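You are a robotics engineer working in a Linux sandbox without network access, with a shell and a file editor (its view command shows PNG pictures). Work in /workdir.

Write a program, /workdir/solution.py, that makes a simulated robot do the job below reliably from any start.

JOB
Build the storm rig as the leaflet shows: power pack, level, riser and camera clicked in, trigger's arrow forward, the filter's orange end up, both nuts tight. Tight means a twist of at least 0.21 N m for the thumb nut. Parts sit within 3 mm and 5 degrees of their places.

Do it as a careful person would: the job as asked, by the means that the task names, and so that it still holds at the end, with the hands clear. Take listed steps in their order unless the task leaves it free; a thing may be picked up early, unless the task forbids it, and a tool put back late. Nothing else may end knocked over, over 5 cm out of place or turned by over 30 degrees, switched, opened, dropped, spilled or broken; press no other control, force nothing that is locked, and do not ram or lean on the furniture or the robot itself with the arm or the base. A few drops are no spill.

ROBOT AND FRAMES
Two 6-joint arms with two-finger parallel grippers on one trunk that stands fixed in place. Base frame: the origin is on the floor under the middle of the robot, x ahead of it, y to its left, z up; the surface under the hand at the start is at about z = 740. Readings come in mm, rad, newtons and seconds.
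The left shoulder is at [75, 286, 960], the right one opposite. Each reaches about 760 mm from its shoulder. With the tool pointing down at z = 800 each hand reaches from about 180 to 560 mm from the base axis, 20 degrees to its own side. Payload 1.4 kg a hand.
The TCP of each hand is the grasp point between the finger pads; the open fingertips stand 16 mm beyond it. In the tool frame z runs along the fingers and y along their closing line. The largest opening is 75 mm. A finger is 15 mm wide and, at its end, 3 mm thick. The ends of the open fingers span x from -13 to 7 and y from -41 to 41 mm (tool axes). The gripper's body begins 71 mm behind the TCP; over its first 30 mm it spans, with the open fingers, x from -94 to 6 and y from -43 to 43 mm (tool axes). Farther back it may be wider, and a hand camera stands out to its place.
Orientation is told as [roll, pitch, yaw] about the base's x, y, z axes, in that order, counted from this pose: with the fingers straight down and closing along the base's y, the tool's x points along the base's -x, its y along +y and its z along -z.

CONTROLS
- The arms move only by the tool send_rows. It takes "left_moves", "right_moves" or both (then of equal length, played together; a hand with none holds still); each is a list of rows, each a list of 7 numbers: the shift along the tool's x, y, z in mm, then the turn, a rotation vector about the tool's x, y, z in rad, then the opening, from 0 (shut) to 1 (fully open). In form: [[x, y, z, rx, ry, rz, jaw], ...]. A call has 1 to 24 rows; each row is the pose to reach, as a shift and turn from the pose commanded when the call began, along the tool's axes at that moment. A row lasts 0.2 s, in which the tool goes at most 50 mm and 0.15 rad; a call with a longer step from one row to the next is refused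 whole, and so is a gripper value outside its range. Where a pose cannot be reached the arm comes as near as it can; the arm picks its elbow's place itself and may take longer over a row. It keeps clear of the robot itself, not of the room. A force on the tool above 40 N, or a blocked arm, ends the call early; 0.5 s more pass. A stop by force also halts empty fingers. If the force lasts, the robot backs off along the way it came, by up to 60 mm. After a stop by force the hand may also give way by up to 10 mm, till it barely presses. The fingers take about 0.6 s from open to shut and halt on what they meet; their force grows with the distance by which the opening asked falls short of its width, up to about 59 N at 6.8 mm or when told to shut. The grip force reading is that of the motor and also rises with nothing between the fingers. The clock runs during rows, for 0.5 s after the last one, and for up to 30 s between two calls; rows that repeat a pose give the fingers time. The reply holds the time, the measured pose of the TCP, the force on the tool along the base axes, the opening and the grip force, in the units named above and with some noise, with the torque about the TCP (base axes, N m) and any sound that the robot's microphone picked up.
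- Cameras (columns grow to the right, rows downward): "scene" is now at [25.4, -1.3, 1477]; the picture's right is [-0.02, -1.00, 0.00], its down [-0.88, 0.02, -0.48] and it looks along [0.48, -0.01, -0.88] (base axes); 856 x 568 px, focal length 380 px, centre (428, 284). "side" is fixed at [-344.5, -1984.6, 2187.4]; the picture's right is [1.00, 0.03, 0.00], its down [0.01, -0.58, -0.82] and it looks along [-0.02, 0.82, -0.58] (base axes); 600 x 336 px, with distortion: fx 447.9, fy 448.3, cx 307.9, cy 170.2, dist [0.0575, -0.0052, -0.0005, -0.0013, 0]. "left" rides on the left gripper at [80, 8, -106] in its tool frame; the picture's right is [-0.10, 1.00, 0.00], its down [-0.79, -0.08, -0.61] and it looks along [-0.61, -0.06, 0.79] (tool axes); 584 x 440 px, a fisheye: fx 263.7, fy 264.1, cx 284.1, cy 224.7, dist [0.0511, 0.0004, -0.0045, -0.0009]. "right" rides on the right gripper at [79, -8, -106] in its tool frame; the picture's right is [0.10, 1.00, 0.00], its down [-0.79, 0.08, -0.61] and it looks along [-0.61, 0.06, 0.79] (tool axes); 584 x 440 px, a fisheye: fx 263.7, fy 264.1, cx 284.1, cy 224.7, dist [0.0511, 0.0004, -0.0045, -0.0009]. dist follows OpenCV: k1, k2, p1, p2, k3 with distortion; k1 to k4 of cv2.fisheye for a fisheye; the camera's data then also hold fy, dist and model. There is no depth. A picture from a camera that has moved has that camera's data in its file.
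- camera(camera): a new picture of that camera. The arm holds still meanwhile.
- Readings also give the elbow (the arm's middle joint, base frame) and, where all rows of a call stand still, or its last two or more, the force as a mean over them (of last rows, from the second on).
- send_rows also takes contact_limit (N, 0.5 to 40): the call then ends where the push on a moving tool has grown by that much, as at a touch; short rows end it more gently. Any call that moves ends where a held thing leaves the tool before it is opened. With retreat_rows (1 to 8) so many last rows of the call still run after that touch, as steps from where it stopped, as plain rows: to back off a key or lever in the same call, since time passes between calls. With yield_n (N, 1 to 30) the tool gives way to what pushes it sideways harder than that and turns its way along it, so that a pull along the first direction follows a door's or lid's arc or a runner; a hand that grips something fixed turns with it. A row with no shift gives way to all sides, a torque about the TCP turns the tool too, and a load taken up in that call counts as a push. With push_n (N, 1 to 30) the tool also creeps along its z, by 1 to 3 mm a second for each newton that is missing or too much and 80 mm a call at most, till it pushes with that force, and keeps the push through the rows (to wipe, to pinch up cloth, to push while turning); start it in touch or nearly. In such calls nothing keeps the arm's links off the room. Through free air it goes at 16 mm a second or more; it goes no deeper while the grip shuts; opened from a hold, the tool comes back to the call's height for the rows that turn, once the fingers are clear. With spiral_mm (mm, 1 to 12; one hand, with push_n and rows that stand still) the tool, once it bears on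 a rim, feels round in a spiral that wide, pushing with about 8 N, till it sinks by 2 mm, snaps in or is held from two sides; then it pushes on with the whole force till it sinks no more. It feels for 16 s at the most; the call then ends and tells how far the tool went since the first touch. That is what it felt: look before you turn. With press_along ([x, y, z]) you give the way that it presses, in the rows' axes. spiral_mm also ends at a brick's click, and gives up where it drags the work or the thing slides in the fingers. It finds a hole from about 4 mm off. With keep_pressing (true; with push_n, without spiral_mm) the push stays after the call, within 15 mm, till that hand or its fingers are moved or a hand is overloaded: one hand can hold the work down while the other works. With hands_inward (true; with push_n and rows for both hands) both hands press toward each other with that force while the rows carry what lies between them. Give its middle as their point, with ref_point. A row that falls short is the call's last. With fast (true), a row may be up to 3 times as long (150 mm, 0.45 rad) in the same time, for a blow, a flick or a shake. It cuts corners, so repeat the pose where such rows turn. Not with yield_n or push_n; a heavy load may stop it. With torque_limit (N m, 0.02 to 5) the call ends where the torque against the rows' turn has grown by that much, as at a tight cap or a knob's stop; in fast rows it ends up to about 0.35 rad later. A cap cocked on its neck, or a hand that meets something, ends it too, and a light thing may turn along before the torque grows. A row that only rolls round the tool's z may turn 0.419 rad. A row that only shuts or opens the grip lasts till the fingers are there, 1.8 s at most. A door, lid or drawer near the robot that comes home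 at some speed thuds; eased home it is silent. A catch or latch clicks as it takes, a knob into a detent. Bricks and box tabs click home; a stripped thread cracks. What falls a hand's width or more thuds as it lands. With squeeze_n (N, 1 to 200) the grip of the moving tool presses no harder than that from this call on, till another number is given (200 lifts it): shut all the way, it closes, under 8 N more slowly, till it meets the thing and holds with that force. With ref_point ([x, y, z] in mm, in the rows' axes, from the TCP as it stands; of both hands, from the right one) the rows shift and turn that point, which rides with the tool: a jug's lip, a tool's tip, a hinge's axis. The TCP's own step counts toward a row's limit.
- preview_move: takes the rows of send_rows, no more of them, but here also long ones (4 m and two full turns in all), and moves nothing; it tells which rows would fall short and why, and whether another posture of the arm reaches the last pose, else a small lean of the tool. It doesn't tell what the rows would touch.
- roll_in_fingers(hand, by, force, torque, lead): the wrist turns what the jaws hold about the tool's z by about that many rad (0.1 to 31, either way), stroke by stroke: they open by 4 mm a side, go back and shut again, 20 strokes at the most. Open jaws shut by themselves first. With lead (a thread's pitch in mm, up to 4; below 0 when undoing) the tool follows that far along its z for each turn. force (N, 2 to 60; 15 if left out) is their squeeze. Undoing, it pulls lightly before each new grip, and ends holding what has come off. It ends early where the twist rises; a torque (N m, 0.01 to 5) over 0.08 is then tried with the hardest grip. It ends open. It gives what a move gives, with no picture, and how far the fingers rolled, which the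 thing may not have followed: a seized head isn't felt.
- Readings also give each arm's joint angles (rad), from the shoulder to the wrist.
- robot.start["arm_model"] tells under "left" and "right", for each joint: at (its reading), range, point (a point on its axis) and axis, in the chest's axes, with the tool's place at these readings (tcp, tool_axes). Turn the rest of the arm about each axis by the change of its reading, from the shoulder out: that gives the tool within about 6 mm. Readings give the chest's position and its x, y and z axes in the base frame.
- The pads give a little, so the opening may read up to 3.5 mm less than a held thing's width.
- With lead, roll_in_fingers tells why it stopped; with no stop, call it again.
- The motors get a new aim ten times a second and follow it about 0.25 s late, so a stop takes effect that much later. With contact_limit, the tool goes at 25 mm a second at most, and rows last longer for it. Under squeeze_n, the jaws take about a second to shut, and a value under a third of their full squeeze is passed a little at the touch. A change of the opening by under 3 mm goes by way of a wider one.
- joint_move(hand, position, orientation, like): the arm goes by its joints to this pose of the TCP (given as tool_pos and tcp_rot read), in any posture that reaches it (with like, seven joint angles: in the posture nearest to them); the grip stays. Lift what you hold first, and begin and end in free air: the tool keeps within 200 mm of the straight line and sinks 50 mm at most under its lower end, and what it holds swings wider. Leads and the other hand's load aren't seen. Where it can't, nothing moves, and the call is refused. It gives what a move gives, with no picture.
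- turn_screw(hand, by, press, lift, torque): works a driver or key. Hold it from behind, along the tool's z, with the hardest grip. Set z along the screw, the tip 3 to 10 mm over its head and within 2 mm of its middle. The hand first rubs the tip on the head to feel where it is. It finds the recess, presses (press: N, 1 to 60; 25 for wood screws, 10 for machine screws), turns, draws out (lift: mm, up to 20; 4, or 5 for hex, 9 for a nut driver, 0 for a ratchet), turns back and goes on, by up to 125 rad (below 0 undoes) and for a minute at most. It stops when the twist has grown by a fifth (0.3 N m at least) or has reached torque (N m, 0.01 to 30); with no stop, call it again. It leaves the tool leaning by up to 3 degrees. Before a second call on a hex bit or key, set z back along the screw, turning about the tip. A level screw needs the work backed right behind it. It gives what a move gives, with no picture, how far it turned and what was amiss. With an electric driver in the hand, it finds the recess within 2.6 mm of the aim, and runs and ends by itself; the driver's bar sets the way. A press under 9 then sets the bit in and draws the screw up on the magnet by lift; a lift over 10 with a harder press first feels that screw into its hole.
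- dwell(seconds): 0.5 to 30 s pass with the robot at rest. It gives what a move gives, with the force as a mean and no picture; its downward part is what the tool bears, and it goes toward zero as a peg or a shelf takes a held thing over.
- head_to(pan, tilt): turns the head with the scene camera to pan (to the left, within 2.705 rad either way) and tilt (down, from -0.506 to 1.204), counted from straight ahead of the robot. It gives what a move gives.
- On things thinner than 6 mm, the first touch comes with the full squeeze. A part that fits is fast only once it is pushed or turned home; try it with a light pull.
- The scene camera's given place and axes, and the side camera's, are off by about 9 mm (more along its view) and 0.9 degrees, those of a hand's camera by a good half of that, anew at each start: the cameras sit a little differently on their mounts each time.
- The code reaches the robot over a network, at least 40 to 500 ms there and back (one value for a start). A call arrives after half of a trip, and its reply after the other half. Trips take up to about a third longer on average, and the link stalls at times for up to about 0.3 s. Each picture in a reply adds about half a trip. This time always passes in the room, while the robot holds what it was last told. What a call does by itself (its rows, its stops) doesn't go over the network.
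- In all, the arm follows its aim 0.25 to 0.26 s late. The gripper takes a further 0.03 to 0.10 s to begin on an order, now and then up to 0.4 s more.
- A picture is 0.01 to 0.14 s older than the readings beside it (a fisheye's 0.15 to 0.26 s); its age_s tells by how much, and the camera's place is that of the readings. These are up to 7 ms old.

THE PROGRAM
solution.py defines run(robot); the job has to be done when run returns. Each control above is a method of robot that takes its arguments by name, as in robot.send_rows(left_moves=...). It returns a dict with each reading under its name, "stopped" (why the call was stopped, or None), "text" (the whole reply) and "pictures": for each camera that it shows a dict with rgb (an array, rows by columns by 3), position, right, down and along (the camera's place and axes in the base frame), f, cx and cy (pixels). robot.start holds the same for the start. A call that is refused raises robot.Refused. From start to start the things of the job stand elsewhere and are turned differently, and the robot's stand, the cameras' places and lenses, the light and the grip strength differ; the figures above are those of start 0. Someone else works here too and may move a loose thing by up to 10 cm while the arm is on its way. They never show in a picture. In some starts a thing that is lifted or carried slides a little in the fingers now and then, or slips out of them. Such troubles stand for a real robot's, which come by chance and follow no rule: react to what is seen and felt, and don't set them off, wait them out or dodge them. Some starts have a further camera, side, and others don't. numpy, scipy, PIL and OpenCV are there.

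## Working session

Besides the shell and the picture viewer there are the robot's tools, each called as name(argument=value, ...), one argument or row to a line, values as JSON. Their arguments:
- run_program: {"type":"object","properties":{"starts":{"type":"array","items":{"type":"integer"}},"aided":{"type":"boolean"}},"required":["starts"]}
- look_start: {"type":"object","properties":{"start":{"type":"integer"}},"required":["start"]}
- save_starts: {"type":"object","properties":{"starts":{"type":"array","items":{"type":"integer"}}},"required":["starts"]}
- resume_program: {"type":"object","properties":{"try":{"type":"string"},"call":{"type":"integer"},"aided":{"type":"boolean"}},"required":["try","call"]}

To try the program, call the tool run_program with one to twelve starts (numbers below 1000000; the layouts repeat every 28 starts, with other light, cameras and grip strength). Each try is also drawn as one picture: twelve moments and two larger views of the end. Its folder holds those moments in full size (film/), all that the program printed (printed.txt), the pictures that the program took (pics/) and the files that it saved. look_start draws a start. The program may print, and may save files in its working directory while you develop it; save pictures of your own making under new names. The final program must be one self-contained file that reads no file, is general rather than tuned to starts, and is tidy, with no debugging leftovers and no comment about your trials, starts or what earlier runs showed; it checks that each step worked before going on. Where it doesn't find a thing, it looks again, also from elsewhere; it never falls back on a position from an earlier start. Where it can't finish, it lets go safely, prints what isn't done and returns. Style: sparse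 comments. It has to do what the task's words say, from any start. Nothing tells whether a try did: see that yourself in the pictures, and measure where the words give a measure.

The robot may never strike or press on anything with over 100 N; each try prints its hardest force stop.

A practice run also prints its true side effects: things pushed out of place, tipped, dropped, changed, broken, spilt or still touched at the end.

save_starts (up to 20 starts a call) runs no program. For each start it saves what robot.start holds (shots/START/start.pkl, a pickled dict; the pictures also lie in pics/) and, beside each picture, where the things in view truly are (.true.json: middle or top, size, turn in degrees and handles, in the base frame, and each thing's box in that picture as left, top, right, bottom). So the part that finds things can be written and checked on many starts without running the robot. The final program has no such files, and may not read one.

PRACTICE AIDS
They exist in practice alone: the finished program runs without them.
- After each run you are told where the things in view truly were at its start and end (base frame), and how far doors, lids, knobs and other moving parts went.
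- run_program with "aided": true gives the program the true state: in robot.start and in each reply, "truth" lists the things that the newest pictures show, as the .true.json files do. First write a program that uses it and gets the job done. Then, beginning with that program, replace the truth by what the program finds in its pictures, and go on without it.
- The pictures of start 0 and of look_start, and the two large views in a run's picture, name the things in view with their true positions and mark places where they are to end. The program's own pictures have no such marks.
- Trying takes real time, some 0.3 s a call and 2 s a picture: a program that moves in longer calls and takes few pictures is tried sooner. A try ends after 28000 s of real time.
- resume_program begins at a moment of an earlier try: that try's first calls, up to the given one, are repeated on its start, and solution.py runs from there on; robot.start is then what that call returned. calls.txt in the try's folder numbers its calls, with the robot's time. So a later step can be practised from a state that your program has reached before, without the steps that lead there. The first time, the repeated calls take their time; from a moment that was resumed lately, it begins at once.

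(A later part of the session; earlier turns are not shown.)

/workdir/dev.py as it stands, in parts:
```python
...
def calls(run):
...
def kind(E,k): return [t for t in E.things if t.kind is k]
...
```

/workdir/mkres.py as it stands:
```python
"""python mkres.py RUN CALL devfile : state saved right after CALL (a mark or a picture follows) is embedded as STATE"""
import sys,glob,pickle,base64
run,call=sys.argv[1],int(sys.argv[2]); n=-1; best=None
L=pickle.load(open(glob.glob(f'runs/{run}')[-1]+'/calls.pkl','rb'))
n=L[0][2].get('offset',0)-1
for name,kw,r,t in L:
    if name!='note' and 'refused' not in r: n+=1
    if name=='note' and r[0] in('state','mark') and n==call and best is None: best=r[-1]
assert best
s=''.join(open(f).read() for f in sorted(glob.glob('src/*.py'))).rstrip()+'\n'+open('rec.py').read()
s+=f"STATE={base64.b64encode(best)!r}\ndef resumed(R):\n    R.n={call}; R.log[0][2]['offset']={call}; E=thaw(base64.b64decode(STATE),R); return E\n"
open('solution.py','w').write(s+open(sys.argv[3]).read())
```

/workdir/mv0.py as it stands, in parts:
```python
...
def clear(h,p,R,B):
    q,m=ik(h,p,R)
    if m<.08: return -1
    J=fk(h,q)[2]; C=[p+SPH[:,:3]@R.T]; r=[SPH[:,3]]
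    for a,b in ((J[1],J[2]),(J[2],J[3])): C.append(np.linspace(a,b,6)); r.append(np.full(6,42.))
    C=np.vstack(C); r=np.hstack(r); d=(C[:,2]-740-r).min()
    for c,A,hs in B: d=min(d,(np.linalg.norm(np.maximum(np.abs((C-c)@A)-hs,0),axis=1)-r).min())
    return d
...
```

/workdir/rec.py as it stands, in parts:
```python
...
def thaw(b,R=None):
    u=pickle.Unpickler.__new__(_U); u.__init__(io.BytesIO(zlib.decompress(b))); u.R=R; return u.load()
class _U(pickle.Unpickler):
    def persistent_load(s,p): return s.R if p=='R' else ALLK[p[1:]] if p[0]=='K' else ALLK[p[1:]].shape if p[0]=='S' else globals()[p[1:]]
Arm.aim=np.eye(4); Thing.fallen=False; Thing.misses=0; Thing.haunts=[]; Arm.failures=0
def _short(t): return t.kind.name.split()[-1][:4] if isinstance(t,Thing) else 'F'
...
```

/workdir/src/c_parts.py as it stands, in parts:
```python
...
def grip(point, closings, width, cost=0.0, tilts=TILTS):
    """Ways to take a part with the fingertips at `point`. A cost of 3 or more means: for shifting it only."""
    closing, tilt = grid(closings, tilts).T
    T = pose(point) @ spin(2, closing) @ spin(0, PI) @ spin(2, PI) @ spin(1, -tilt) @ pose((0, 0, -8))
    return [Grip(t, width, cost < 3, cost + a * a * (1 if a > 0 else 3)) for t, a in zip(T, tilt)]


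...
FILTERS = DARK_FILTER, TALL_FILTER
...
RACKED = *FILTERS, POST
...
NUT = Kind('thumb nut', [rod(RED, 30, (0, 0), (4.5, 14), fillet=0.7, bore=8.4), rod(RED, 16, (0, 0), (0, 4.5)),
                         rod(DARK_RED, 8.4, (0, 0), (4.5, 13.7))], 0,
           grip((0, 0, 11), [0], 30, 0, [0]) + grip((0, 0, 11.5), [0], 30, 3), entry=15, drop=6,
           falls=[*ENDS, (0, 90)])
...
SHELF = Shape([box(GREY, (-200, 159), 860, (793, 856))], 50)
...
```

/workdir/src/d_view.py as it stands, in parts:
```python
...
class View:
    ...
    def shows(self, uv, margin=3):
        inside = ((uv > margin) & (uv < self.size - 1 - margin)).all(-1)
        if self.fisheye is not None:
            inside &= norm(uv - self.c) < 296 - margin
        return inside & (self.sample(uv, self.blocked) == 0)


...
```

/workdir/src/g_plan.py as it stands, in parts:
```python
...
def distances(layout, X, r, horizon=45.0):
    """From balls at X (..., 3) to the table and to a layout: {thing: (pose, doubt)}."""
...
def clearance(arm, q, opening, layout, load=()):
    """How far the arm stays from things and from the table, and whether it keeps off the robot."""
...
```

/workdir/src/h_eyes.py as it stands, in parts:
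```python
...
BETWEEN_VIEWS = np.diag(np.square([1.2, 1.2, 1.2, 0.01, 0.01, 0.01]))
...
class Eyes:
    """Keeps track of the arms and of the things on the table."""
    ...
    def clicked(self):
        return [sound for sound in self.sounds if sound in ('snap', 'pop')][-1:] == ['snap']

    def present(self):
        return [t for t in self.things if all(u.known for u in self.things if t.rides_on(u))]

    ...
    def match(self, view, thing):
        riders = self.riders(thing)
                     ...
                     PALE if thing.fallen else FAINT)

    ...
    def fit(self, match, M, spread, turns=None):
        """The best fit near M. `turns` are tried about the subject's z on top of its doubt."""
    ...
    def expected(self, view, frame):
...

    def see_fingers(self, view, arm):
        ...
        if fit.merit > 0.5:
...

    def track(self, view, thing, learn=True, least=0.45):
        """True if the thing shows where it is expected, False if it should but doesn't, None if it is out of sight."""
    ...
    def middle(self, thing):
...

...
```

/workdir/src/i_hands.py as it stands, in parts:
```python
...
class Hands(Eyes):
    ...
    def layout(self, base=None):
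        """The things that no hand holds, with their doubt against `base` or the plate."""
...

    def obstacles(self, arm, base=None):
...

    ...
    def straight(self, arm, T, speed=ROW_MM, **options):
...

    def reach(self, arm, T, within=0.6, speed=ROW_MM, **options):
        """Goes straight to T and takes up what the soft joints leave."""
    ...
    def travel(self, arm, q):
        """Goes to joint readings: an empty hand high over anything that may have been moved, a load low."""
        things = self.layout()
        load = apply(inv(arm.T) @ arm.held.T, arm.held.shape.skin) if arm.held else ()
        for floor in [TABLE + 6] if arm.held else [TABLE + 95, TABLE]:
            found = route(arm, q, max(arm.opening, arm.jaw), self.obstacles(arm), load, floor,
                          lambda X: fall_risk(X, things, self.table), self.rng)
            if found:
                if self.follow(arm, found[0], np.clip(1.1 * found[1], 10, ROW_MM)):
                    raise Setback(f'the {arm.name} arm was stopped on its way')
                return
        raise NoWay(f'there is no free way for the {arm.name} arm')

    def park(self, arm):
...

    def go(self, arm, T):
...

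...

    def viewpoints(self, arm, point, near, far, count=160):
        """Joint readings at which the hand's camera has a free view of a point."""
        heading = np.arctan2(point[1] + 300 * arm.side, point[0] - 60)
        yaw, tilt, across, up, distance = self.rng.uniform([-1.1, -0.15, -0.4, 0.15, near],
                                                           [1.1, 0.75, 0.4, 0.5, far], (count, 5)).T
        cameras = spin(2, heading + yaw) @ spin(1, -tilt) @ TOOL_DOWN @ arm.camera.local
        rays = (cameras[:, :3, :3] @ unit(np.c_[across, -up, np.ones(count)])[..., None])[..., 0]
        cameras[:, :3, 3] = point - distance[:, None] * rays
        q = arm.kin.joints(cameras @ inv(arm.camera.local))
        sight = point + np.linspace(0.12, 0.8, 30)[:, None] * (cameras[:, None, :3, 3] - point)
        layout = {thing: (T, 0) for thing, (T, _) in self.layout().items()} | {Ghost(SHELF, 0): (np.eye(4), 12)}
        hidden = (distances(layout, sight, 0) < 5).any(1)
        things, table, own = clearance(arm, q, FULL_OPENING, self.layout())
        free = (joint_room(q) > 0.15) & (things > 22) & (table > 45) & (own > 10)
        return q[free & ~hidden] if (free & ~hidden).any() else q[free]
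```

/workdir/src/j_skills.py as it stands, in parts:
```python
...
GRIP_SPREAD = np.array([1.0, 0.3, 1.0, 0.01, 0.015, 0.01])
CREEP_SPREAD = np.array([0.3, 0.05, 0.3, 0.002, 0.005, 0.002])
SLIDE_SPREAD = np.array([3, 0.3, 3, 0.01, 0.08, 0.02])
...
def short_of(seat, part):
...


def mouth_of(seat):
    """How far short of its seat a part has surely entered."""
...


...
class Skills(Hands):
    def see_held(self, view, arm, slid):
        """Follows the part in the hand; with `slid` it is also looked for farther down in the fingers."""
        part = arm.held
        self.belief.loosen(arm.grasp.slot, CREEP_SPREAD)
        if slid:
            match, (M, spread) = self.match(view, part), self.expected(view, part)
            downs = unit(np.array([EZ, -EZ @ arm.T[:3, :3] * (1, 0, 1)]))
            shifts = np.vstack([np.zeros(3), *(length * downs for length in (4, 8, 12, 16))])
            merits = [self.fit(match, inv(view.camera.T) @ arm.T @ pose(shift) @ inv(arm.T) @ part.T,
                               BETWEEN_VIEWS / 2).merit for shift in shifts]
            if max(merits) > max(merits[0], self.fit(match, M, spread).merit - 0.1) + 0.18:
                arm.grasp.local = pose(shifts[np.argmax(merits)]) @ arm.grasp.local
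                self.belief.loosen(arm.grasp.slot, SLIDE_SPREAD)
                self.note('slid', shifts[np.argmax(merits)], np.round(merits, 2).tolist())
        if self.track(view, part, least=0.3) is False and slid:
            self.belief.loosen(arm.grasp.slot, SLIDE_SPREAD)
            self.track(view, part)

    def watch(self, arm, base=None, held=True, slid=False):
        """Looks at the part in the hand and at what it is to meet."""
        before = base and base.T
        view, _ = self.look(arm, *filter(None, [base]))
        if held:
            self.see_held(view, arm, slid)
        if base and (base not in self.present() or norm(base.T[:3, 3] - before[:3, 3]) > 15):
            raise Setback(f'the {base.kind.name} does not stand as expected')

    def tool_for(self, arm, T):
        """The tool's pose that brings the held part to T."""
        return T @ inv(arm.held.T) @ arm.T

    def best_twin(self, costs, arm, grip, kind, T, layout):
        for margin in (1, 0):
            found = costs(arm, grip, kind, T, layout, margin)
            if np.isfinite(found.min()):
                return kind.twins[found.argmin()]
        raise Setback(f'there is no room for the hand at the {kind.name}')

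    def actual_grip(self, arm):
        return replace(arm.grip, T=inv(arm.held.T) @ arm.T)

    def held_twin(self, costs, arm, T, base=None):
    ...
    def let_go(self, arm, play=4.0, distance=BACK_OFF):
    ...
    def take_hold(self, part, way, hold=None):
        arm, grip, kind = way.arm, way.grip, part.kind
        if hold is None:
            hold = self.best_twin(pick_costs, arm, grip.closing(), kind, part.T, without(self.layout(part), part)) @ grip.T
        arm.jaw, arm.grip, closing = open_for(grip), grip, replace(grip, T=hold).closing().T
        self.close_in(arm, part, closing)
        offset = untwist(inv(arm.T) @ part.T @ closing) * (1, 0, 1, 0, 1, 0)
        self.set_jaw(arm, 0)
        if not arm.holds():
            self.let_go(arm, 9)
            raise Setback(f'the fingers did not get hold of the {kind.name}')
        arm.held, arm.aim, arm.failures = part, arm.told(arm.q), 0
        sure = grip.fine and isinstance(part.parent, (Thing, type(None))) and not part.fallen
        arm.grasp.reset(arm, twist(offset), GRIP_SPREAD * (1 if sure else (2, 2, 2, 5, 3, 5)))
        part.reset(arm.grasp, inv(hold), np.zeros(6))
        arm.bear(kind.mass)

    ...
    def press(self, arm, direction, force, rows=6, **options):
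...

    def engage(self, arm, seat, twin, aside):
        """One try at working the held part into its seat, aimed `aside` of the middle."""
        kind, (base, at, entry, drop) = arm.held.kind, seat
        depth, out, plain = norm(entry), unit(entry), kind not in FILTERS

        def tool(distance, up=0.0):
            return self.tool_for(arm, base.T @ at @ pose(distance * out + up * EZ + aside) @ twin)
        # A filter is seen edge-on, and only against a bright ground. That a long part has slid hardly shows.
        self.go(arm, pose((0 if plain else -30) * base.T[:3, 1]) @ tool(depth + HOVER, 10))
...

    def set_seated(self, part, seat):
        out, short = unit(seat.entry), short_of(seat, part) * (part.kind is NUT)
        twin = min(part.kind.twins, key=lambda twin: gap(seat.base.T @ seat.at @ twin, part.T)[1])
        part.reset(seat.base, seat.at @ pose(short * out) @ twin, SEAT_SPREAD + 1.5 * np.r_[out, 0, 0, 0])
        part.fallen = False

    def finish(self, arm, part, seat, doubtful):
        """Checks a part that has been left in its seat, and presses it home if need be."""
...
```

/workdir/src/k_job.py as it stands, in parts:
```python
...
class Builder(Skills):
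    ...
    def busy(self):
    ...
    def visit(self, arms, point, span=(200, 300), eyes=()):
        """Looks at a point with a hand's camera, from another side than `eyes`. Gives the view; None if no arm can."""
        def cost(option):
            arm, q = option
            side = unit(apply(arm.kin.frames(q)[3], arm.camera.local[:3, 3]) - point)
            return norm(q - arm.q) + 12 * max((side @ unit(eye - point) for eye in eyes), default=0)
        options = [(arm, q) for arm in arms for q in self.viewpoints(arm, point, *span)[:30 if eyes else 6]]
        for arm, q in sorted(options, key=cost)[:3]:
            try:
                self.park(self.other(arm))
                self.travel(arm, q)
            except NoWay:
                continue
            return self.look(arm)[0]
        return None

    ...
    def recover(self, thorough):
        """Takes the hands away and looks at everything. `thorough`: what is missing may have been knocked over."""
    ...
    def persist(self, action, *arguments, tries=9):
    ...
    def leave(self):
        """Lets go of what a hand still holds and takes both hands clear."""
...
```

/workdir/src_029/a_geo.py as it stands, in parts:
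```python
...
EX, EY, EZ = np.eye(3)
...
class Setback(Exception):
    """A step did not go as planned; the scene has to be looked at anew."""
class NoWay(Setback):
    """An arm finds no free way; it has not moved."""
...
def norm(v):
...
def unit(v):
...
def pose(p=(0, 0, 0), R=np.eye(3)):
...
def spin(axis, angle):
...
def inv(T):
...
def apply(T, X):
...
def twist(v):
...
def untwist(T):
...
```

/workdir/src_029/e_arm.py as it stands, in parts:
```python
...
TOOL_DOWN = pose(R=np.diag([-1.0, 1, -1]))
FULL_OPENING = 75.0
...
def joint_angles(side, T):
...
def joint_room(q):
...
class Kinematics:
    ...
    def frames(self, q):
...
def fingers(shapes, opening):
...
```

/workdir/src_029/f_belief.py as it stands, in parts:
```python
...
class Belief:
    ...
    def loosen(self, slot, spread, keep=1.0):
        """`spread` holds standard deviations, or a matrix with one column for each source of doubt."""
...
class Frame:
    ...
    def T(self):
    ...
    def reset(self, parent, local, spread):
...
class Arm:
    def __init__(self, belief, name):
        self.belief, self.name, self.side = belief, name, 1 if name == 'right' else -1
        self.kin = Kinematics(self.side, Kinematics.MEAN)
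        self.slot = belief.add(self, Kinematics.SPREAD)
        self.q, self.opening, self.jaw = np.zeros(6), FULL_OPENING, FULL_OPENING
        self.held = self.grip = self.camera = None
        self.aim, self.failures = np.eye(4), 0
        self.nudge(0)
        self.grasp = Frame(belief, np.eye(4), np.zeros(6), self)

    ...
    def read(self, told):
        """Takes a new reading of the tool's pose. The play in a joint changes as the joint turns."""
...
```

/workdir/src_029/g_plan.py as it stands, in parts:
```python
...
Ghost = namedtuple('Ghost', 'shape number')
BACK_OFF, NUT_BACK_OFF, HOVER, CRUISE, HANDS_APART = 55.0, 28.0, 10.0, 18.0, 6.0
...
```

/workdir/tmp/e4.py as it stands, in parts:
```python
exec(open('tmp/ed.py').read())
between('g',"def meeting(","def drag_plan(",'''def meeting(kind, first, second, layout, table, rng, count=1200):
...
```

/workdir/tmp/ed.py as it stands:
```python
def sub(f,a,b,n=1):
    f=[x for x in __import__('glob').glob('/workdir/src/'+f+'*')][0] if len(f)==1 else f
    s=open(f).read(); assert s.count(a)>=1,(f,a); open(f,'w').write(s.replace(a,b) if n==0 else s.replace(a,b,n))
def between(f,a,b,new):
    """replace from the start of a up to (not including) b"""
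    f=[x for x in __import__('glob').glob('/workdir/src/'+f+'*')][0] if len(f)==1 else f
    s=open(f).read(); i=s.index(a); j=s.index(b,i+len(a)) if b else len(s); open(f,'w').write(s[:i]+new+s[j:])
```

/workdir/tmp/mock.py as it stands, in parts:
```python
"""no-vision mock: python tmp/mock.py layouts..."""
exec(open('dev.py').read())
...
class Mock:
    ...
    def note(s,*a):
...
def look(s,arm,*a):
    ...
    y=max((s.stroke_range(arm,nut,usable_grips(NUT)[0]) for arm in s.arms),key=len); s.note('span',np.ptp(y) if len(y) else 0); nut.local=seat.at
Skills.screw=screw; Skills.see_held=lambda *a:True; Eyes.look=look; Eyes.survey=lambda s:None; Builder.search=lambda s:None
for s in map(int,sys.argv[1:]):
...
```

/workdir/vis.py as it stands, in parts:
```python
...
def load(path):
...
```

```bash
cd /workdir && cat > tmp/e5.py <<'EOF'
exec(open('tmp/ed.py').read())
between('j',"    def see_held(","    def tool_for(",'''    def see_held(self, view, arm, slid):
        """Follows the part in the hand; with `slid` it is also looked for farther down and turned in the fingers."""
        part = arm.held
        self.belief.loosen(arm.grasp.slot, CREEP_SPREAD)
        if slid:
            match, (M, spread) = self.match(view, part), self.expected(view, part)
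            downs = unit(np.array([EZ, -EZ @ arm.T[:3, :3] * (1, 0, 1)]))
            moves = np.vstack([*(pose(length * downs) for length in (0, 4, 8, 12, 16)),
                               pose(8 * EZ) @ spin(1, np.array([-0.24, -0.12, 0.12, 0.24])) @ pose(-8 * EZ)])[1:]
            merits = [self.fit(match, inv(view.camera.T) @ arm.T @ move @ inv(arm.T) @ part.T, BETWEEN_VIEWS / 2).merit
                      for move in moves]
            if max(merits) > max(merits[0], self.fit(match, M, spread).merit - 0.1) + 0.18:
                arm.grasp.local = moves[np.argmax(merits)] @ arm.grasp.local
                self.belief.loosen(arm.grasp.slot, SLIDE_SPREAD)
                self.note('slid', untwist(moves[np.argmax(merits)]), np.round(merits, 2).tolist())
        if self.track(view, part, least=0.3) is False and slid:
            self.belief.loosen(arm.grasp.slot, SLIDE_SPREAD)
            self.track(view, part)

    def watch(self, arm, base=None, slid=False):
        """Looks at the part in the hand and at what it is to meet. A filter shows only edge-on."""
        before = base and base.T
        view, _ = self.look(arm, *filter(None, [base]))
        if arm.held.kind not in FILTERS:
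            self.see_held(view, arm, slid)
        if base and (base not in self.present() or norm(base.T[:3, 3] - before[:3, 3]) > 15):
            raise Setback(f'the {base.kind.name} does not stand as expected')

    def witness(self, arm, base):
        """The other hand's camera checks from the side how the part sits in the fingers."""
        other, point = self.other(arm), self.middle(arm.held)
        options = self.viewpoints(other, point, 170, 280, self.obstacles(other), 500)
        sights = unit(apply(other.kin.frames(options)[3], other.camera.local[:3, 3]) - point)
        for q in options[np.argsort(-np.abs(sights @ arm.T[:3, 1]))[:3]]:
            try:
                self.travel(other, q)
            except NoWay:
                continue
            view = self.look(other, base)[0]
            self.see_fingers(view, arm)
            before = arm.grasp.local
            self.belief.loosen(arm.grasp.slot, SLIDE_SPREAD)
            self.see_held(view, arm, True)
            self.note('witness', untwist(inv(before) @ arm.grasp.local) * np.r_[1, 1, 1, 57, 57, 57])
            return self.park(other)

''')
between('j',"    def engage(","    def set_seated(",'''    def engage(self, arm, seat, twin, aside, unsure):
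        """One try at working the held part into its seat, aimed `aside` of the middle."""
        kind, (base, at, entry, drop) = arm.held.kind, seat
        depth, out = norm(entry), unit(entry)

        def tool(distance, up=0.0):
            return self.tool_for(arm, base.T @ at @ pose(distance * out + up * EZ + aside) @ twin)
        self.go(arm, tool(depth + HOVER, 10))
        self.sounds.clear()
        self.watch(arm, base, slid=True)
        if unsure:
            self.witness(arm, base)
        # That a long part has slid hardly shows.
        spare = 3.5 * (kind in RACKED)
        for height, within, speed in ((6, 1.5, 8), (3, 0.9, 4)):
            self.reach(arm, tool(depth + height + spare), within, speed, contact_limit=16)
            self.watch(arm, base)
        self.note('aimed', (inv(base.T @ at) @ arm.held.T)[:3, 3])
        self.reach(arm, tool(depth + 2.5 + spare), 0.9, 4)
        self.straight(arm, tool(drop - 2), 3, contact_limit=6)
        touch = short_of(seat, arm.held)
        self.note('lowered', (inv(base.T @ at) @ arm.held.T)[:3, 3])
        if touch > max(mouth_of(seat), drop + 3):
            self.press(arm, -base.T[:3, :3] @ out, 10, spiral_mm=3)
            self.note('spiral', (inv(base.T @ at) @ arm.held.T)[:3, 3])
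        if not (drop or self.clicked() or short_of(seat, arm.held) > mouth_of(seat)):
            self.press(arm, -base.T[:3, :3] @ out, 12, 8)
        self.watch(arm, base)
        self.note('seen', (inv(base.T @ at) @ arm.held.T)[:3, 3])
        if short_of(seat, arm.held) > depth + 1 and out[2]:
            arm.grasp.local = pose((touch - depth) * -EZ @ arm.T[:3, :3]) @ arm.grasp.local

    def insert(self, arm, seat):
        """Brings the held part into a seat, which lies at `at` in the frame of `base`, and leaves it there."""
        part, (base, at, entry, drop) = arm.held, seat
        twin, out = self.held_twin(seat_costs, arm, base.T @ at, base), unit(entry)
        part.haunts[1:] = [base.T @ at @ pose(share * entry) @ twin for share in (0, 0.5, 1)]
        for attempt in range(4):
            doubts = attempt + arm.failures + (part.kind in RACKED) * (2 - arm.sure)
            self.engage(arm, seat, twin, np.cross(out, self.rng.normal(size=3)) * 0.5 * (attempt > 1), doubts > 1)
            short = short_of(seat, part)
            if self.clicked() or short < max(drop + 4, mouth_of(seat) * (attempt > 0)):
                self.set_seated(part, seat)
                self.let_go(arm, distance=NUT_BACK_OFF if part.kind is NUT else BACK_OFF)
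                return self.finish(arm, part, seat, short > drop + 3)
            self.reach(arm, pose((norm(entry) + HOVER - short) * base.T[:3, :3] @ out) @ arm.T, 4, 8)
        raise Setback(f'the {part.kind.name} did not go home')

''')
sub('j',"""        sure = grip.fine and isinstance(part.parent, (Thing, type(None))) and not part.fallen
        arm.grasp.reset(arm, twist(offset), GRIP_SPREAD * (1 if sure else (2, 2, 2, 5, 3, 5)))""","""        arm.sure = grip.fine and isinstance(part.parent, (Thing, type(None))) and not part.fallen
        arm.grasp.reset(arm, twist(offset), GRIP_SPREAD * (1 if arm.sure else (2, 2, 2, 4, 3, 4)))""")
sub('f',"self.aim, self.failures = np.eye(4), 0","self.aim, self.failures, self.sure = np.eye(4), 0, True")
sub('i',"def viewpoints(self, arm, point, near, far, count=160):","def viewpoints(self, arm, point, near, far, layout, count=160):")
sub('i',"""        layout = {thing: (T, 0) for thing, (T, _) in self.layout().items()} | {Ghost(SHELF, 0): (np.eye(4), 12)}
        hidden = (distances(layout, sight, 0) < 5).any(1)
        things, table, own = clearance(arm, q, FULL_OPENING, self.layout())
""","""        screens = {thing: (T, 0) for thing, (T, _) in layout.items() if thing is not self.other(arm).held}
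        hidden = (distances(screens | {Ghost(SHELF, 0): (np.eye(4), 12)}, sight, 0) < 5).any(1)
        things, table, own = clearance(arm, q, FULL_OPENING, layout)
""")
sub('k',"self.viewpoints(arm, point, *span)","self.viewpoints(arm, point, *span, self.layout())")
sub('rec.py',"Arm.failures=0","Arm.failures=0; Arm.sure=True")
sub('rec.py',"    return u.load()" if False else "u.R=R; return u.load()","u.R=R; E=u.load()\n    if isinstance(E,Builder) and getattr(E,'placed',None) is None: E.placed=E.plate.T\n    return E")
sub('tmp/mock.py',"Skills.screw=screw;","Skills.screw=screw; Eyes.see_fingers=lambda *a:None;")
EOF
python tmp/e5.py; python tmp/lint.py; python show.py 029_start9 0 440 480 | cut -c1-250;  python show.py 029_start12 0 90 112 | cut -c1-250; python show.py 029_start4 0 440 470 | cut -c1-250; cat tmp/x_smoke.py
```

```text
arity passed.add((a, b))
unused: ['EY', 'EX', 'measure']
long lines: 18 164
== 029_start9
448 step 13 thumb nut left 0.0 1.6 False
461 l 18  [305.4 177.9 935.9] F [-1. -0. -0.] w 0.0 heard: thud stopped in row 13 (left hand): the held thing left the tool
461 PRINT Setback: the thumb nut slipped out of the fingers.
466 guesses [400.4 185.9 747.1] [(0.82, [403.0, 187.0, 745.0], 179), (0.75, [397.0, 189.0, 748.0], 98), (0.64, [401.0, 188.0, 744.0], 2)]
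470 decide thumb nut [(0.78, 179), (0.83, 180), (0.38, 102), (0.32, 90), (0.58, 2), (0.65, 0), (0.78, 179), (0.83, 180), (0.59, 2), (0.65, 0), (0.29, 73), (0.23, 90), (0.78, 179), (0.83, 180), (0.58, 2), (0.63, 0), (0.35, 82), (0.35, 90)]
470 aside thumb nut None
470 PRINT Setback: there is no way to bring a thumb nut to its place.
473 PRINT Setback: there is no way to bring a thumb nut to its place.
474 PRINT Setback: there is no way to bring a thumb nut to its place.
475 aside thumb nut None
475 PRINT Setback: there is no way to bring a thumb nut to its place.
476 PRINT Setback: there is no way to bring a thumb nut to its place.
477 PRINT Setback: there is no way to bring a thumb nut to its place.
478 aside thumb nut None
478 PRINT Setback: there is no way to bring a thumb nut to its place.
479 step 13 thumb nut right 24.0 15.3 True
== 029_start12
92 strain [-9.5 -2.7 8.5 1. -2.4 -0.4]
96 step 0 bubble level right 0.0 1.0 False
104 PRINT Setback: the bubble level slipped out of the fingers.
109 guesses [207.6 -186.4 752.1] [(0.82, [245.0, -303.0, 945.0], 83), (0.74, [281.0, -342.0, 752.0], 64), (0.61, [271.0, -343.0, 752.0], 89)]
== 029_start4
440 aimed [-1.1 0.1 38.4]
441 lowered [-0.8 -0.4 -1.1]
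443 seen [-0.8 0.4 -1. ]
446 left [-0.1 0.1 0.5] [] True
446 step 12 rain roof left 20.0 0.4 False
455 l 17  [299.3 162.4 978. ] F [-2. 1. -2.] w 0.0 heard: thud stopped in row 14 (left hand): the held thing left the tool
455 PRINT Setback: the rain roof slipped out of the fingers.
460 guesses [269.6 189.3 752.5] [(0.63, [269.0, 190.0, 753.0], 180), (0.37, [267.0, 193.0, 761.0], 7), (0.27, [235.0, 172.0, 946.0], 175)]
467 decide rain roof [(0.61, 180), (0.66, 180), (0.45, 0), (0.5, 0), (0.15, 175), (0.02, 180), (0.3, 174), (0.47, 180), (0.17, 12), (0.12, 0), (-0.03, 7), (0.14, 157), (0.66, 180), (0.11, 4), (0.16, 0), (0.04, 4)]
467 PRINT Setback: there is no way to bring a rain roof to its place.
470 PRINT Setback: there is no way to bring a rain roof to its place.
def main(R):
    E=Builder(R); E.swing_clear(); E.persist(E.tour); E.persist(E.place_plate)
    for step in range(3): E.persist(E.do_step,step); E.done+=1
    E.leave()
```

```bash
cd /workdir && cat > tmp/st.py <<'EOF'
import sys,pickle
L=pickle.load(open(f'runs/{sys.argv[1]}/calls.pkl','rb')); n=L[0][2].get('offset',0)-1; o=[]
for name,kw,r,t in L:
    if name!='note' and 'refused' not in r: n+=1
    if name=='note' and r[0] in('state','mark') and int(sys.argv[2])<=n<=int(sys.argv[3]): o.append((n,r[0]))
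print(o)
EOF
python tmp/st.py 029_start9 455 475; python tmp/st.py 029_start12 100 112;  python tmp/st.py 029_start4 452 470
cat > tmp/x_go.py <<'EOF'
def main(R):
    E=resumed(R); step=E.done; E.attempt=None
    if not E.busy(): E.recover(False)
    E.persist(E.do_step,step,tries=4); E.done+=1
    E.leave()
EOF
```

```text
[(462, 'state'), (463, 'state'), (465, 'state'), (467, 'state'), (469, 'state'), (470, 'mark'), (472, 'state'), (473, 'mark'), (473, 'state'), (474, 'mark'), (474, 'state'), (475, 'mark'), (475, 'state')]
[(105, 'state'), (106, 'state'), (108, 'state'), (110, 'state'), (112, 'state')]
[(456, 'state'), (457, 'state'), (459, 'state'), (461, 'state'), (466, 'state'), (467, 'mark'), (469, 'state'), (470, 'mark'), (470, 'state')]
```

```bash
cd /workdir && python mkres.py 029_start9 462 tmp/x_go.py
```

```text
(no output)
```

resume_program(
  try="029_start9",
  call=462,
  aided=true,
)

```text
start 9: the program ran to its end; ended at 1490 s after 250 calls; force stops 0; side effects: none; picture: runs/031_start9/film.png
truly, at the start (base frame, mm): ground plate middle [394.0, -48.0, 760.0], turned -87.0 degrees; lightning trigger middle [290.0, -456.0, 755.0], turned 101.0 degrees; filter holder middle [395.0, -249.0, 781.0], turned -62.0 degrees; square dark filter middle [414.0, -430.0, 782.0], turned -90.0 degrees; tall graduated filter middle [455.0, -430.0, 795.0], turned -90.0 degrees; round weight middle [550.0, 181.0, 748.0], turned -66.0 degrees; round weight middle [576.0, 73.0, 748.0], turned 86.0 degrees; roof post middle [505.0, 370.0, 847.0], turned -90.0 degrees; roof post middle [505.0, 300.0, 847.0], turned -90.0 degrees; rain roof middle [344.0, 285.0, 752.0], turned -71.0 degrees; camera riser middle [305.0, -271.0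, 766.0], turned -102.0 degrees; power pack middle [563.0, -9.0, 760.0], turned 36.0 degrees; bubble level middle [244.0, -90.0, 750.0], turned 90.0 degrees; silver camera middle [510.0, -285.0, 788.0], turned 103.0 degrees; thumb nut middle [585.0, -89.0, 747.0], turned 78.0 degrees; thumb nut middle [235.0, -14.0, 747.0], turned 97.0 degrees
truly, at the end (base frame, mm): ground plate middle [373.0, -24.0, 760.0], turned -87.0 degrees; lightning trigger middle [381.0, -24.0, 901.0], turned -87.0 degrees; filter holder middle [290.0, -28.0, 838.0], turned -88.0 degrees; square dark filter middle [291.0, -27.0, 838.0], turned 92.0 degrees; tall graduated filter middle [282.0, -28.0, 850.0], turned 92.0 degrees; round weight middle [421.0, 70.0, 757.0], turned -129.0 degrees; round weight middle [430.0, -114.0, 757.0], turned 117.0 degrees; roof post middle [357.0, -122.0, 851.0], turned -177.0 degrees; roof post middle [349.0, 72.0, 851.0], turned -90.0 degrees; rain roof middle [352.0, -25.0, 947.0], turned -87.0 degrees; camera riser middle [365.0, -27.0, 775.0], turned -87.0 degrees; power pack middle [431.0, -22.0, 769.0], turned 93.0 degrees; bubble level middle [313.0, -115.0, 759.0], turned 113.0 degrees; silver camera middle [347.0, -25.0, 843.0], turned -88.0 degrees; thumb nut middle [585.0, -89.0, 747.0], turned 78.0 degrees; thumb nut middle [349.0, 72.0, 945.0], turned 175.0 degrees
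cpu 45 calls 712 ["('look', 'plat0.77/3 nut0.79/3')"]
```

```bash
cd /workdir; python show.py 031_start9 2 462 560 | cut -c1-230; python - <<'EOF'
import pickle
L=pickle.load(open('runs/031_start9/calls.pkl','rb'))
print([t for t in [l[2] for l in L if l[0]=='camera'][-1]['truth'] if 'nut' in t['name']])
EOF
```

```text
== 031_start9
463 survey plat0.86/2 leaf0.89/12 nut0.91/1
466 look plat0.65/2 stan0.87/2
466 guesses [400.4 185.9 747.1] [(0.81, [403.0, 187.0, 745.0], 179), (0.76, [396.0, 190.0, 751.0], 98), (0.65, [401.0, 188.0, 744.0], 2)]
468 look plat0.71/2 stan0.62/6 nut0.84/1
474 look stan0.87/3 nut0.90/6
474 decide thumb nut [(0.8, 179), (0.85, 180), (0.37, 101), (0.29, 90), (0.61, 1), (0.66, 0), (0.8, 179), (0.85, 180), (0.61, 1), (0.67, 0), (0.32, 76), (0.23, 90), (0.79, 179), (0.84, 180), (0.61, 1), (0.66, 0), (0.32, 90), (0.33
474 step 13 thumb nut left 49.0 18.5 True
479 look plat0.67/1 stan0.89/2 nut0.84/1
481 look plat0.65/1 stan0.94/1 nut0.84/0
482 l 7 {'contact_limit': 14} [399.7 189.5 750.3] F [-1. 1. 2.] w 48.1 
484 pass thumb nut right [494.8 79.7 993.5] 18.5 True
485 PRINT Setback: the left arm fell short of its way.
486 survey plat0.85/2 leaf0.89/12 nut0.89/1
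486 pass thumb nut right [483.4 -158.8 988.5] 13.6 False
488 look plat0.71/2 nut0.91/1
488 held nut0.51/0
490 look nut0.78/7
493 look nut0.74/1
494 r 7 {'contact_limit': 14} [463.1 -176. 1005.5] F [-2. -0. -0.] w 47.7 
495 r 3 {'contact_limit': 14} [464.8 -175.2 1007.3] F [-1. 0. -0.] w 47.7 
498 down 0
503 look plat0.72/3
503 held nut0.39/2
505 r 6 {'contact_limit': 5} [281. 182.4 767. ] F [0. 2. 0.] w 27.9 stopped in row 3 (right hand): touch
508 look plat0.64/1 nut0.91/1
508 step 13 thumb nut left 0.0 1.6 False
513 look plat0.61/5 nut0.90/1
515 look plat0.61/4 nut0.90/0
516 l 7 {'contact_limit': 14} [289.6 180.1 757.6] F [0. -1. 2.] w 47.9 
521 look plat0.86/1 roof0.81/2
521 held nut0.60/1
522 l 4 {'contact_limit': 16} [352.1 79.4 977.2] F [1. -1. 0.] w 28.1 
523 look plat0.87/1 roof0.85/1
523 held nut0.57/0
524 l 3 {'contact_limit': 16} [353. 79.4 974.5] F [-0. 1. 0.] w 28.1 
525 look plat0.88/0 roof0.85/0
525 held nut0.57/0
525 aimed [0.6 0.2 18.1]
526 l 7 {'contact_limit': 6} [353.9 78.6 963.2] F [0. -1. 1.] w 28.1 stopped in row 7 (left hand): touch
526 lowered [-0.2 -0.7 6.8]
527 look plat0.88/1 roof0.86/7
527 held nut0.63/0
527 seen [0.2 -0.3 6.7]
530 look plat0.85/2 nut0.89/2
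530 left [0.1 0.3 7.5] [] True
532 look plat0.84/1 nut0.79/0
533 l 6 {'contact_limit': 10} [352.3 78.1 964.5] F [1. -1. 1.] w 40.1 
535 look plat0.82/2 stan0.74/0 nut0.76/2
539 l 13 {'torque_limit': 0.12} [352.4 78.4 963.6] F [-0. -0. 0.] w 28.5 
540 l 12 {'torque_limit': 0.12} [352.8 79.2 961.7] F [2. -2. 1.] w 28.5 
541 stroke 2.0 [0.2 0.3 6.9] [-0.01]
545 look plat0.84/2 stan0.71/1 nut0.78/0
547 l 13 {'torque_limit': 0.12} [352.6 77.3 963.5] F [3. -4. 2.] w 27.9 
548 l 12 {'torque_limit': 0.12} [352.8 79.5 961.7] F [1. -3. 2.] w 27.9 
549 stroke 2.0 [0.3 0.3 6.4] [0.06]
553 look plat0.83/2 stan0.66/0 nut0.75/0
557 l 13 {'torque_limit': 0.12} [352.6 77.7 963.3] F [-0. 2. 0.] w 28.3 
558 l 12 {'torque_limit': 0.12} [353. 79. 961.3] F [0. -0. 0.] w 28.3 
559 stroke 2.0 [0.3 0.3 6. ] [0.06]
[{'name': 'thumb nut', 'centre': [585.0, -89.0, 747.0], 'size': [30.0, 30.0, 14.0], 'yaw': 78.0, 'tilt': 0, 'foot_top_z': [740.0, 754.0]}, {'name': 'thumb nut', 'centre': [349.0, 72.0, 945.0], 'size': [30.0, 30.0, 14.0], 'yaw': 175.0, 'tilt': 0, 'foot_top_z': [938.0, 952.0]}]
```

```bash
cd /workdir && python show.py 031_start9 3 483 487 | cut -c1-330; python - <<'EOF'
exec(open('dev.py').read())
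L=[l for l in pickle.load(open('runs/031_start9/calls.pkl','rb')) if l[0]!='note']
for k in (484-462,485-462):
    name,kw,r,t=L[k]; print(name,np.array(kw['left_moves'])[[0,-1]],r['left_joint angles']); print(r['text'][:900])
r0=L[484-462][2]; kw=L[485-462][1]
T0=pose(r0['left_tool_pos'],Rotation.from_euler('xyz',r0['left_tcp_rot']).as_matrix())@TOOL_DOWN
print(joint_angles(-1,T0@twist(np.array(kw['left_moves'])[:,:6])))
EOF
python tmp/v.py 031_start9 488 490 493 503
```

```text
== 031_start9
483 l 1  [401.7 189.6 750.6] F [0. 0. -0.] w 27.7 
484 l 5  [401. 189.3 769.9] F [-1. 0. -2.] w 27.7 
484 pass thumb nut right [494.8 79.7 993.5] 18.5 True
485 l 18  [365.6 121.3 1024.5] F [-4. 0. -2.] w 27.7 
485 PRINT Setback: the left arm fell short of its way.
486 survey plat0.85/2 leaf0.89/12 nut0.89/1
486 pass thumb nut right [483.4 -158.8 988.5] 13.6 False
487 l 14  [496.6 -155.9 986.1] F [2. -1. 0.] w 27.7 
send_rows [[ -5.57  -0.    -5.25  -0.    -0.     0.     0.  ]
 [-14.63  -0.01 -13.79  -0.    -0.     0.     0.  ]] [0.178, 0.414, 0.0, 2.534, -0.524, 1.173, -0.403]
clock: 1010.3
left_tool_pos: [401.0, 189.3, 769.9]
left_tcp_rot: [-0.016, -0.803, -0.724]
left_wrist_force: [-0.6, 0.3, -2.0]
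left_mean force: [0.88, -0.07, -2.31]
left_ft_torque: [-0.04, -0.04, -0.03]
left_grip_width: 27.7
left_gripper_force: 57.6
left_joint angles: [0.178, 0.414, 0.0, 2.534, -0.524, 1.173, -0.403]
left_elbow: [184.2, 277.9, 1201.9]
right_tool_pos: [77.4, -535.9, 1010.9]
right_tcp_rot: [-0.004, -0.154, -1.494]
right_wrist_force: [-0.4, -0.3, -0.7]
right_mean force: [0.1, 0.57, -0.15]
right_ft_torque: [-0.05, -0.02, 0.02]
right_grip_width: 45.6
right_gripper_force: 0.0
right_joint angles: [-1.494, -0.101, 0.0, 1.782, 1.307, 1.574, 0.0]
right_elbow: [59.9, -293.0, 1222.9]
left joints allow a turn about the tool's z of: [1.571, -2.618]
chest position: [0.0, 0.2, 960.1]
chest axes: [[1.0, 0.0, 0.0], [0.0, 1.0, 0.0], [0.0, 0.0, 1.0]]
head pan, tilt: [-0.065, 1.011]
send_rows [[  -7.86    0.89    0.82    0.01    0.01   -0.03    0.  ]
 [-200.39  -82.23 -154.33   -0.01    0.98   -1.37    0.  ]] [0.278, 0.464, 0.0, 1.171, 1.531, 1.148, 0.532]
clock: 1014.5
left_tool_pos: [365.6, 121.3, 1024.5]
left_tcp_rot: [-0.358, 0.232, 0.218]
left_wrist_force: [-4.1, 0.4, -2.1]
left_ft_torque: [0.04, -0.03, -0.01]
left_grip_width: 27.7
left_gripper_force: 57.9
left_joint angles: [0.278, 0.464, 0.0, 1.171, 1.531, 1.148, 0.532]
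left_elbow: [193.0, 261.9, 1196.0]
left hand out of reach, approached as far as the arm can: row 16 (row 16: joint 4 at its end (1 is at the shoulder); short by 2.0 mm and 0.105 rad)
right_tool_pos: [77.4, -535.9, 1010.9]
right_tcp_rot: [-0.004, -0.154, -1.494]
right_wrist_force: [0.2, 0.2, 0.1]
right_ft_torque: [-0.01, -0.05, 0.01]
right_grip_width: 45.6
right_gripper_force: 0.1
right_joint angles: [-1.494, -0.101, 0.0, 1.782, 1.307, 1.574, 0.0]
right_elbow: [59.9, -293.0, 1222.9]
left joints allow a turn about the tool's z of: [0.175, -1.571]
chest position: [0.0, 0.2, 960.1]
chest axes: [[1.0, 0.0, 0.0], [0.0, 1.0
[[ 0.18  0.4   2.49 -0.46  1.18 -0.38]
 [ 0.19  0.38  2.41 -0.33  1.19 -0.33]
 [ 0.21  0.35  2.3  -0.15  1.2  -0.26]
 [ 0.23  0.32  2.15  0.09  1.21 -0.16]
 [ 0.25  0.28  2.    0.33  1.23 -0.07]
 [ 0.27  0.25  1.88  0.52  1.24  0.01]
 [ 0.28  0.23  1.8   0.66  1.25  0.06]
 [ 0.29  0.21  1.72  0.79  1.26  0.11]
 [ 0.31  0.18  1.61  0.96  1.27  0.17]
 [ 0.32  0.16  1.5   1.14  1.28  0.25]
 [ 0.32  0.2   1.42  1.23  1.26  0.3 ]
 [ 0.31  0.27  1.36  1.31  1.23  0.36]
 [ 0.3   0.33  1.3   1.38  1.2   0.41]
 [ 0.29  0.39  1.24  1.45  1.18  0.47]
 [ 0.28  0.46  1.18  1.53  1.15  0.53]
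 [ 0.27  0.52  1.12  1.6   1.12  0.58]
 [ 0.26  0.58  1.05  1.67  1.09  0.64]
 [ 0.25  0.65  0.99  1.74  1.06  0.69]]
488 ['nut0.51/0']
490 []
493 []
503 ['nut0.39/2']
```

View /workdir/tmp/m.png

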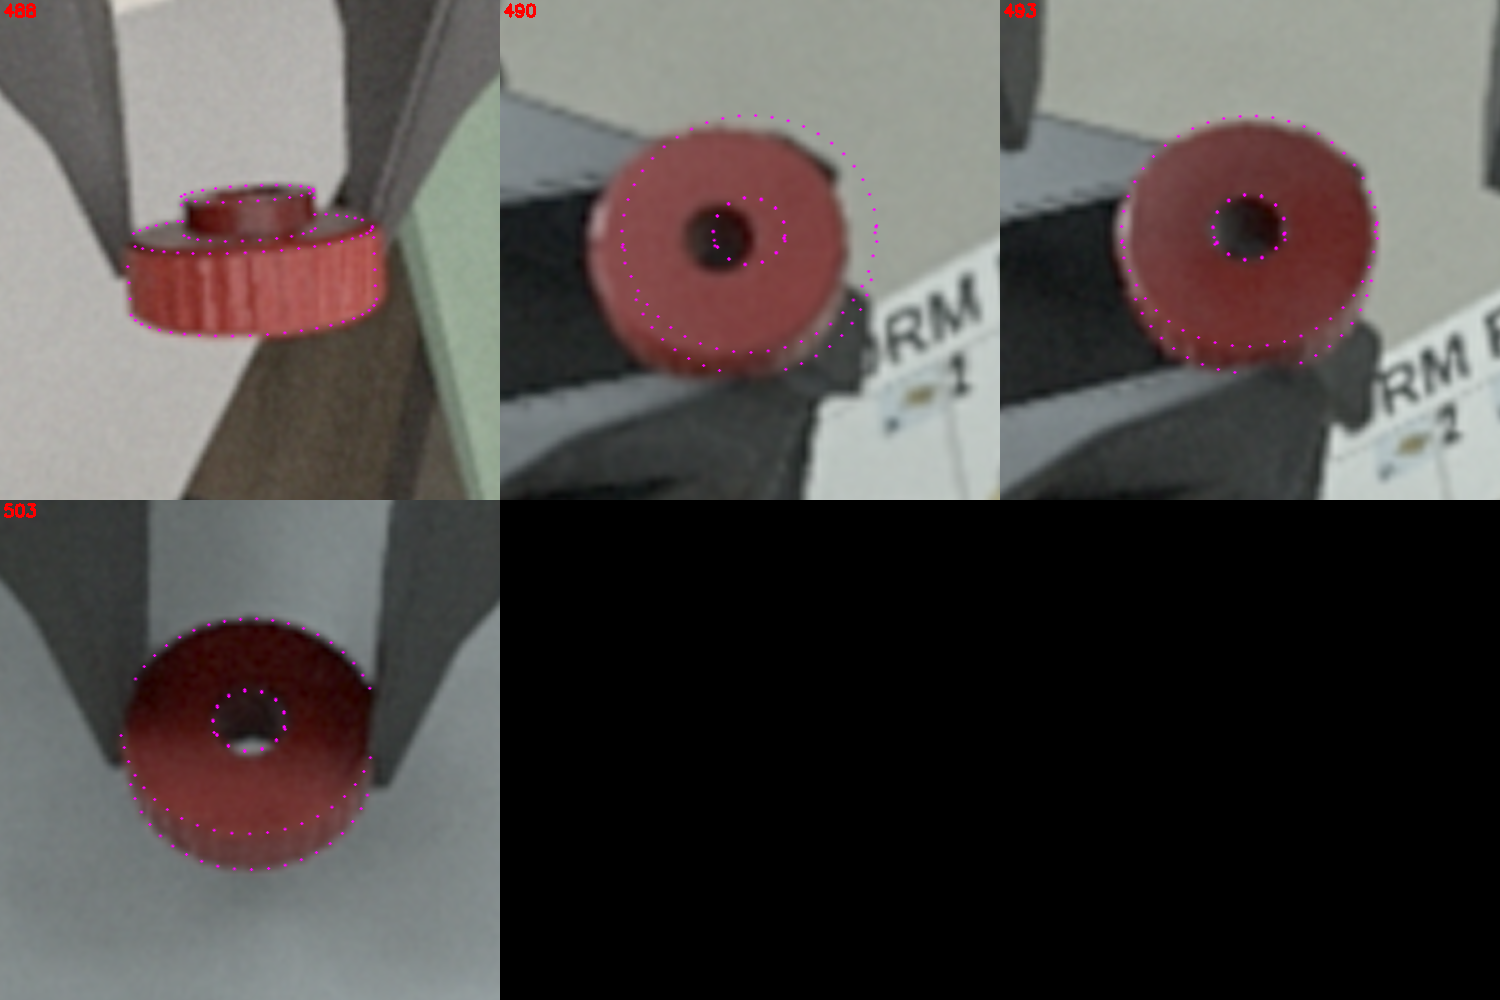

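```bash
cd /workdir && cat > tmp/e6.py <<'EOF'
exec(open('tmp/ed.py').read())
sub('j',"part.reset(arm.grasp, inv(hold), np.zeros(6))","part.reset(arm.grasp, inv(grip.T), np.zeros(6))")
sub('i',"""        things = self.layout()
        load =""","""        if joint_room(q) < -0.03:
            raise NoWay(f'the {arm.name} arm cannot reach there')
        things = self.layout()
        load =""")
EOF
python tmp/e6.py; python show.py '02[69]_*' 0 | grep -E "^==|drag" | grep -B1 drag; python show.py 030_start10 3 | cut -c1-200; python - <<'EOF'
import json,glob
for f in glob.glob('shots/0/pics/*scene*.true.json'):
    d=json.load(open(f)); d=d if isinstance(d,list) else d.get('things',d)
    for t in d:
        if 'filter' in t['name']: print(t)
EOF
```

```text
== 026_start2
151 drag round weight [50. 0. 0.] 1.0
== 026_start3
192 drag round weight [-49.5 7.1 0. ] 0.9
212 drag round weight [-49.4 -7.9 0. ] 0.9
--
== 029_start14
125 drag round weight [-44.8 -22.1 0. ] 1.0
--
== 029_start6
155 drag round weight [3.5 49.9 0. ] 1.6
== 030_start10
885 r 16  [76.1 -533.7 1007.1] F [1. -1. 2.] w 9.9 
886 survey plat0.78/1 roof0.98/1 leaf0.91/16 nut0.89/2 nut0.89/0
888 r 16  [436.7 -463.1 903.5] F [-1. 0. 1.] w 9.9 
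889 look stan0.69/1 nut0.93/1 filt0.88/1
889 guesses [406.5 -539.2 743.3] [(0.67, [407.0, -538.0, 747.0], 87), (0.22, [381.0, -542.0, 740.0], 88), (0.09, [436.0, -523.0, 778.0], 13)]
890 r 16  [417.8 -605. 818.9] F [-2. 3. 0.] w 9.9 
891 look plat0.68/2 stan0.65/6 filt0.93/0 nut0.87/15 filt0.87/16
892 r 19  [320.1 -553. 813.3] F [-0. -1. 2.] w 9.9 
893 look filt0.94/8 stan0.74/1 nut0.81/6 filt0.89/11
893 decide square dark filter [(0.79, 87), (0.84, 90), (0.79, 91), (0.85, 90), (-0.02, 13), (0.79, 87), (0.84, 90), (0.02, 12), (-0.03, 5), (0.8, 93), (0.85, 90), (0.03, 2), (0.0, 11)]
893 pose True [406.3 -538.6 742. ] 90.0
894 r 18  [418.6 -530.4 805.6] F [-1. 1. 1.] w 74.8 
895 look plat0.66/3 stan0.55/5 filt0.80/9 nut0.90/12 ?filt0.42/10
896 r 7  [426.7 -531. 774.5] F [-2. 1. 12.] w 74.8 
897 r 5  [427.9 -531.3 772.3] F [1. 2. 19.] w 74.8 
898 r 5  [426.3 -530.9 770.8] F [2. 0. 24.] w 74.8 
899 look filt0.59/24 ?stan0.32/3 nut0.81/42 ?filt0.08/2
899 tips [[401. -499.2 740. ]
 [410.8 -573.4 745.2]]
900 r 11  [426.7 -526.9 763.1] F [3. -3. 33.] w 74.3 
901 r 9  [425.9 -527. 763.9] F [0. -0. 38.] w 74.5 
902 r 7  [441.5 -529.6 769.7] F [-3. 1. 13.] w 74.5 stopped in row 5 (right hand): the force on the tool passed its limit at 42 N (the readings are from after the stop)
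902 CRASH ('the right hand met something on its way',)
{'name': 'filter holder', 'centre': [346.0, -419.0, 781.0], 'size': [84.0, 23.0, 83.0], 'yaw': -78.0, 'tilt': 0, 'foot_top_z': [740.0, 823.0], 'box': [602, 296, 664, 331]}
{'name': 'square dark filter', 'centre': [414.0, -430.0, 782.0], 'size': [75.0, 2.0, 75.0], 'yaw': -90.0, 'tilt': 2, 'foot_top_z': [745.0, 820.0], 'box': [606, 274, 654, 291]}
{'name': 'tall graduated filter', 'centre': [455.0, -430.0, 795.0], 'size': [75.0, 2.0, 100.0], 'yaw': -90.0, 'tilt': 2, 'foot_top_z': [745.0, 845.0], 'box': [601, 251, 655, 273]}
```

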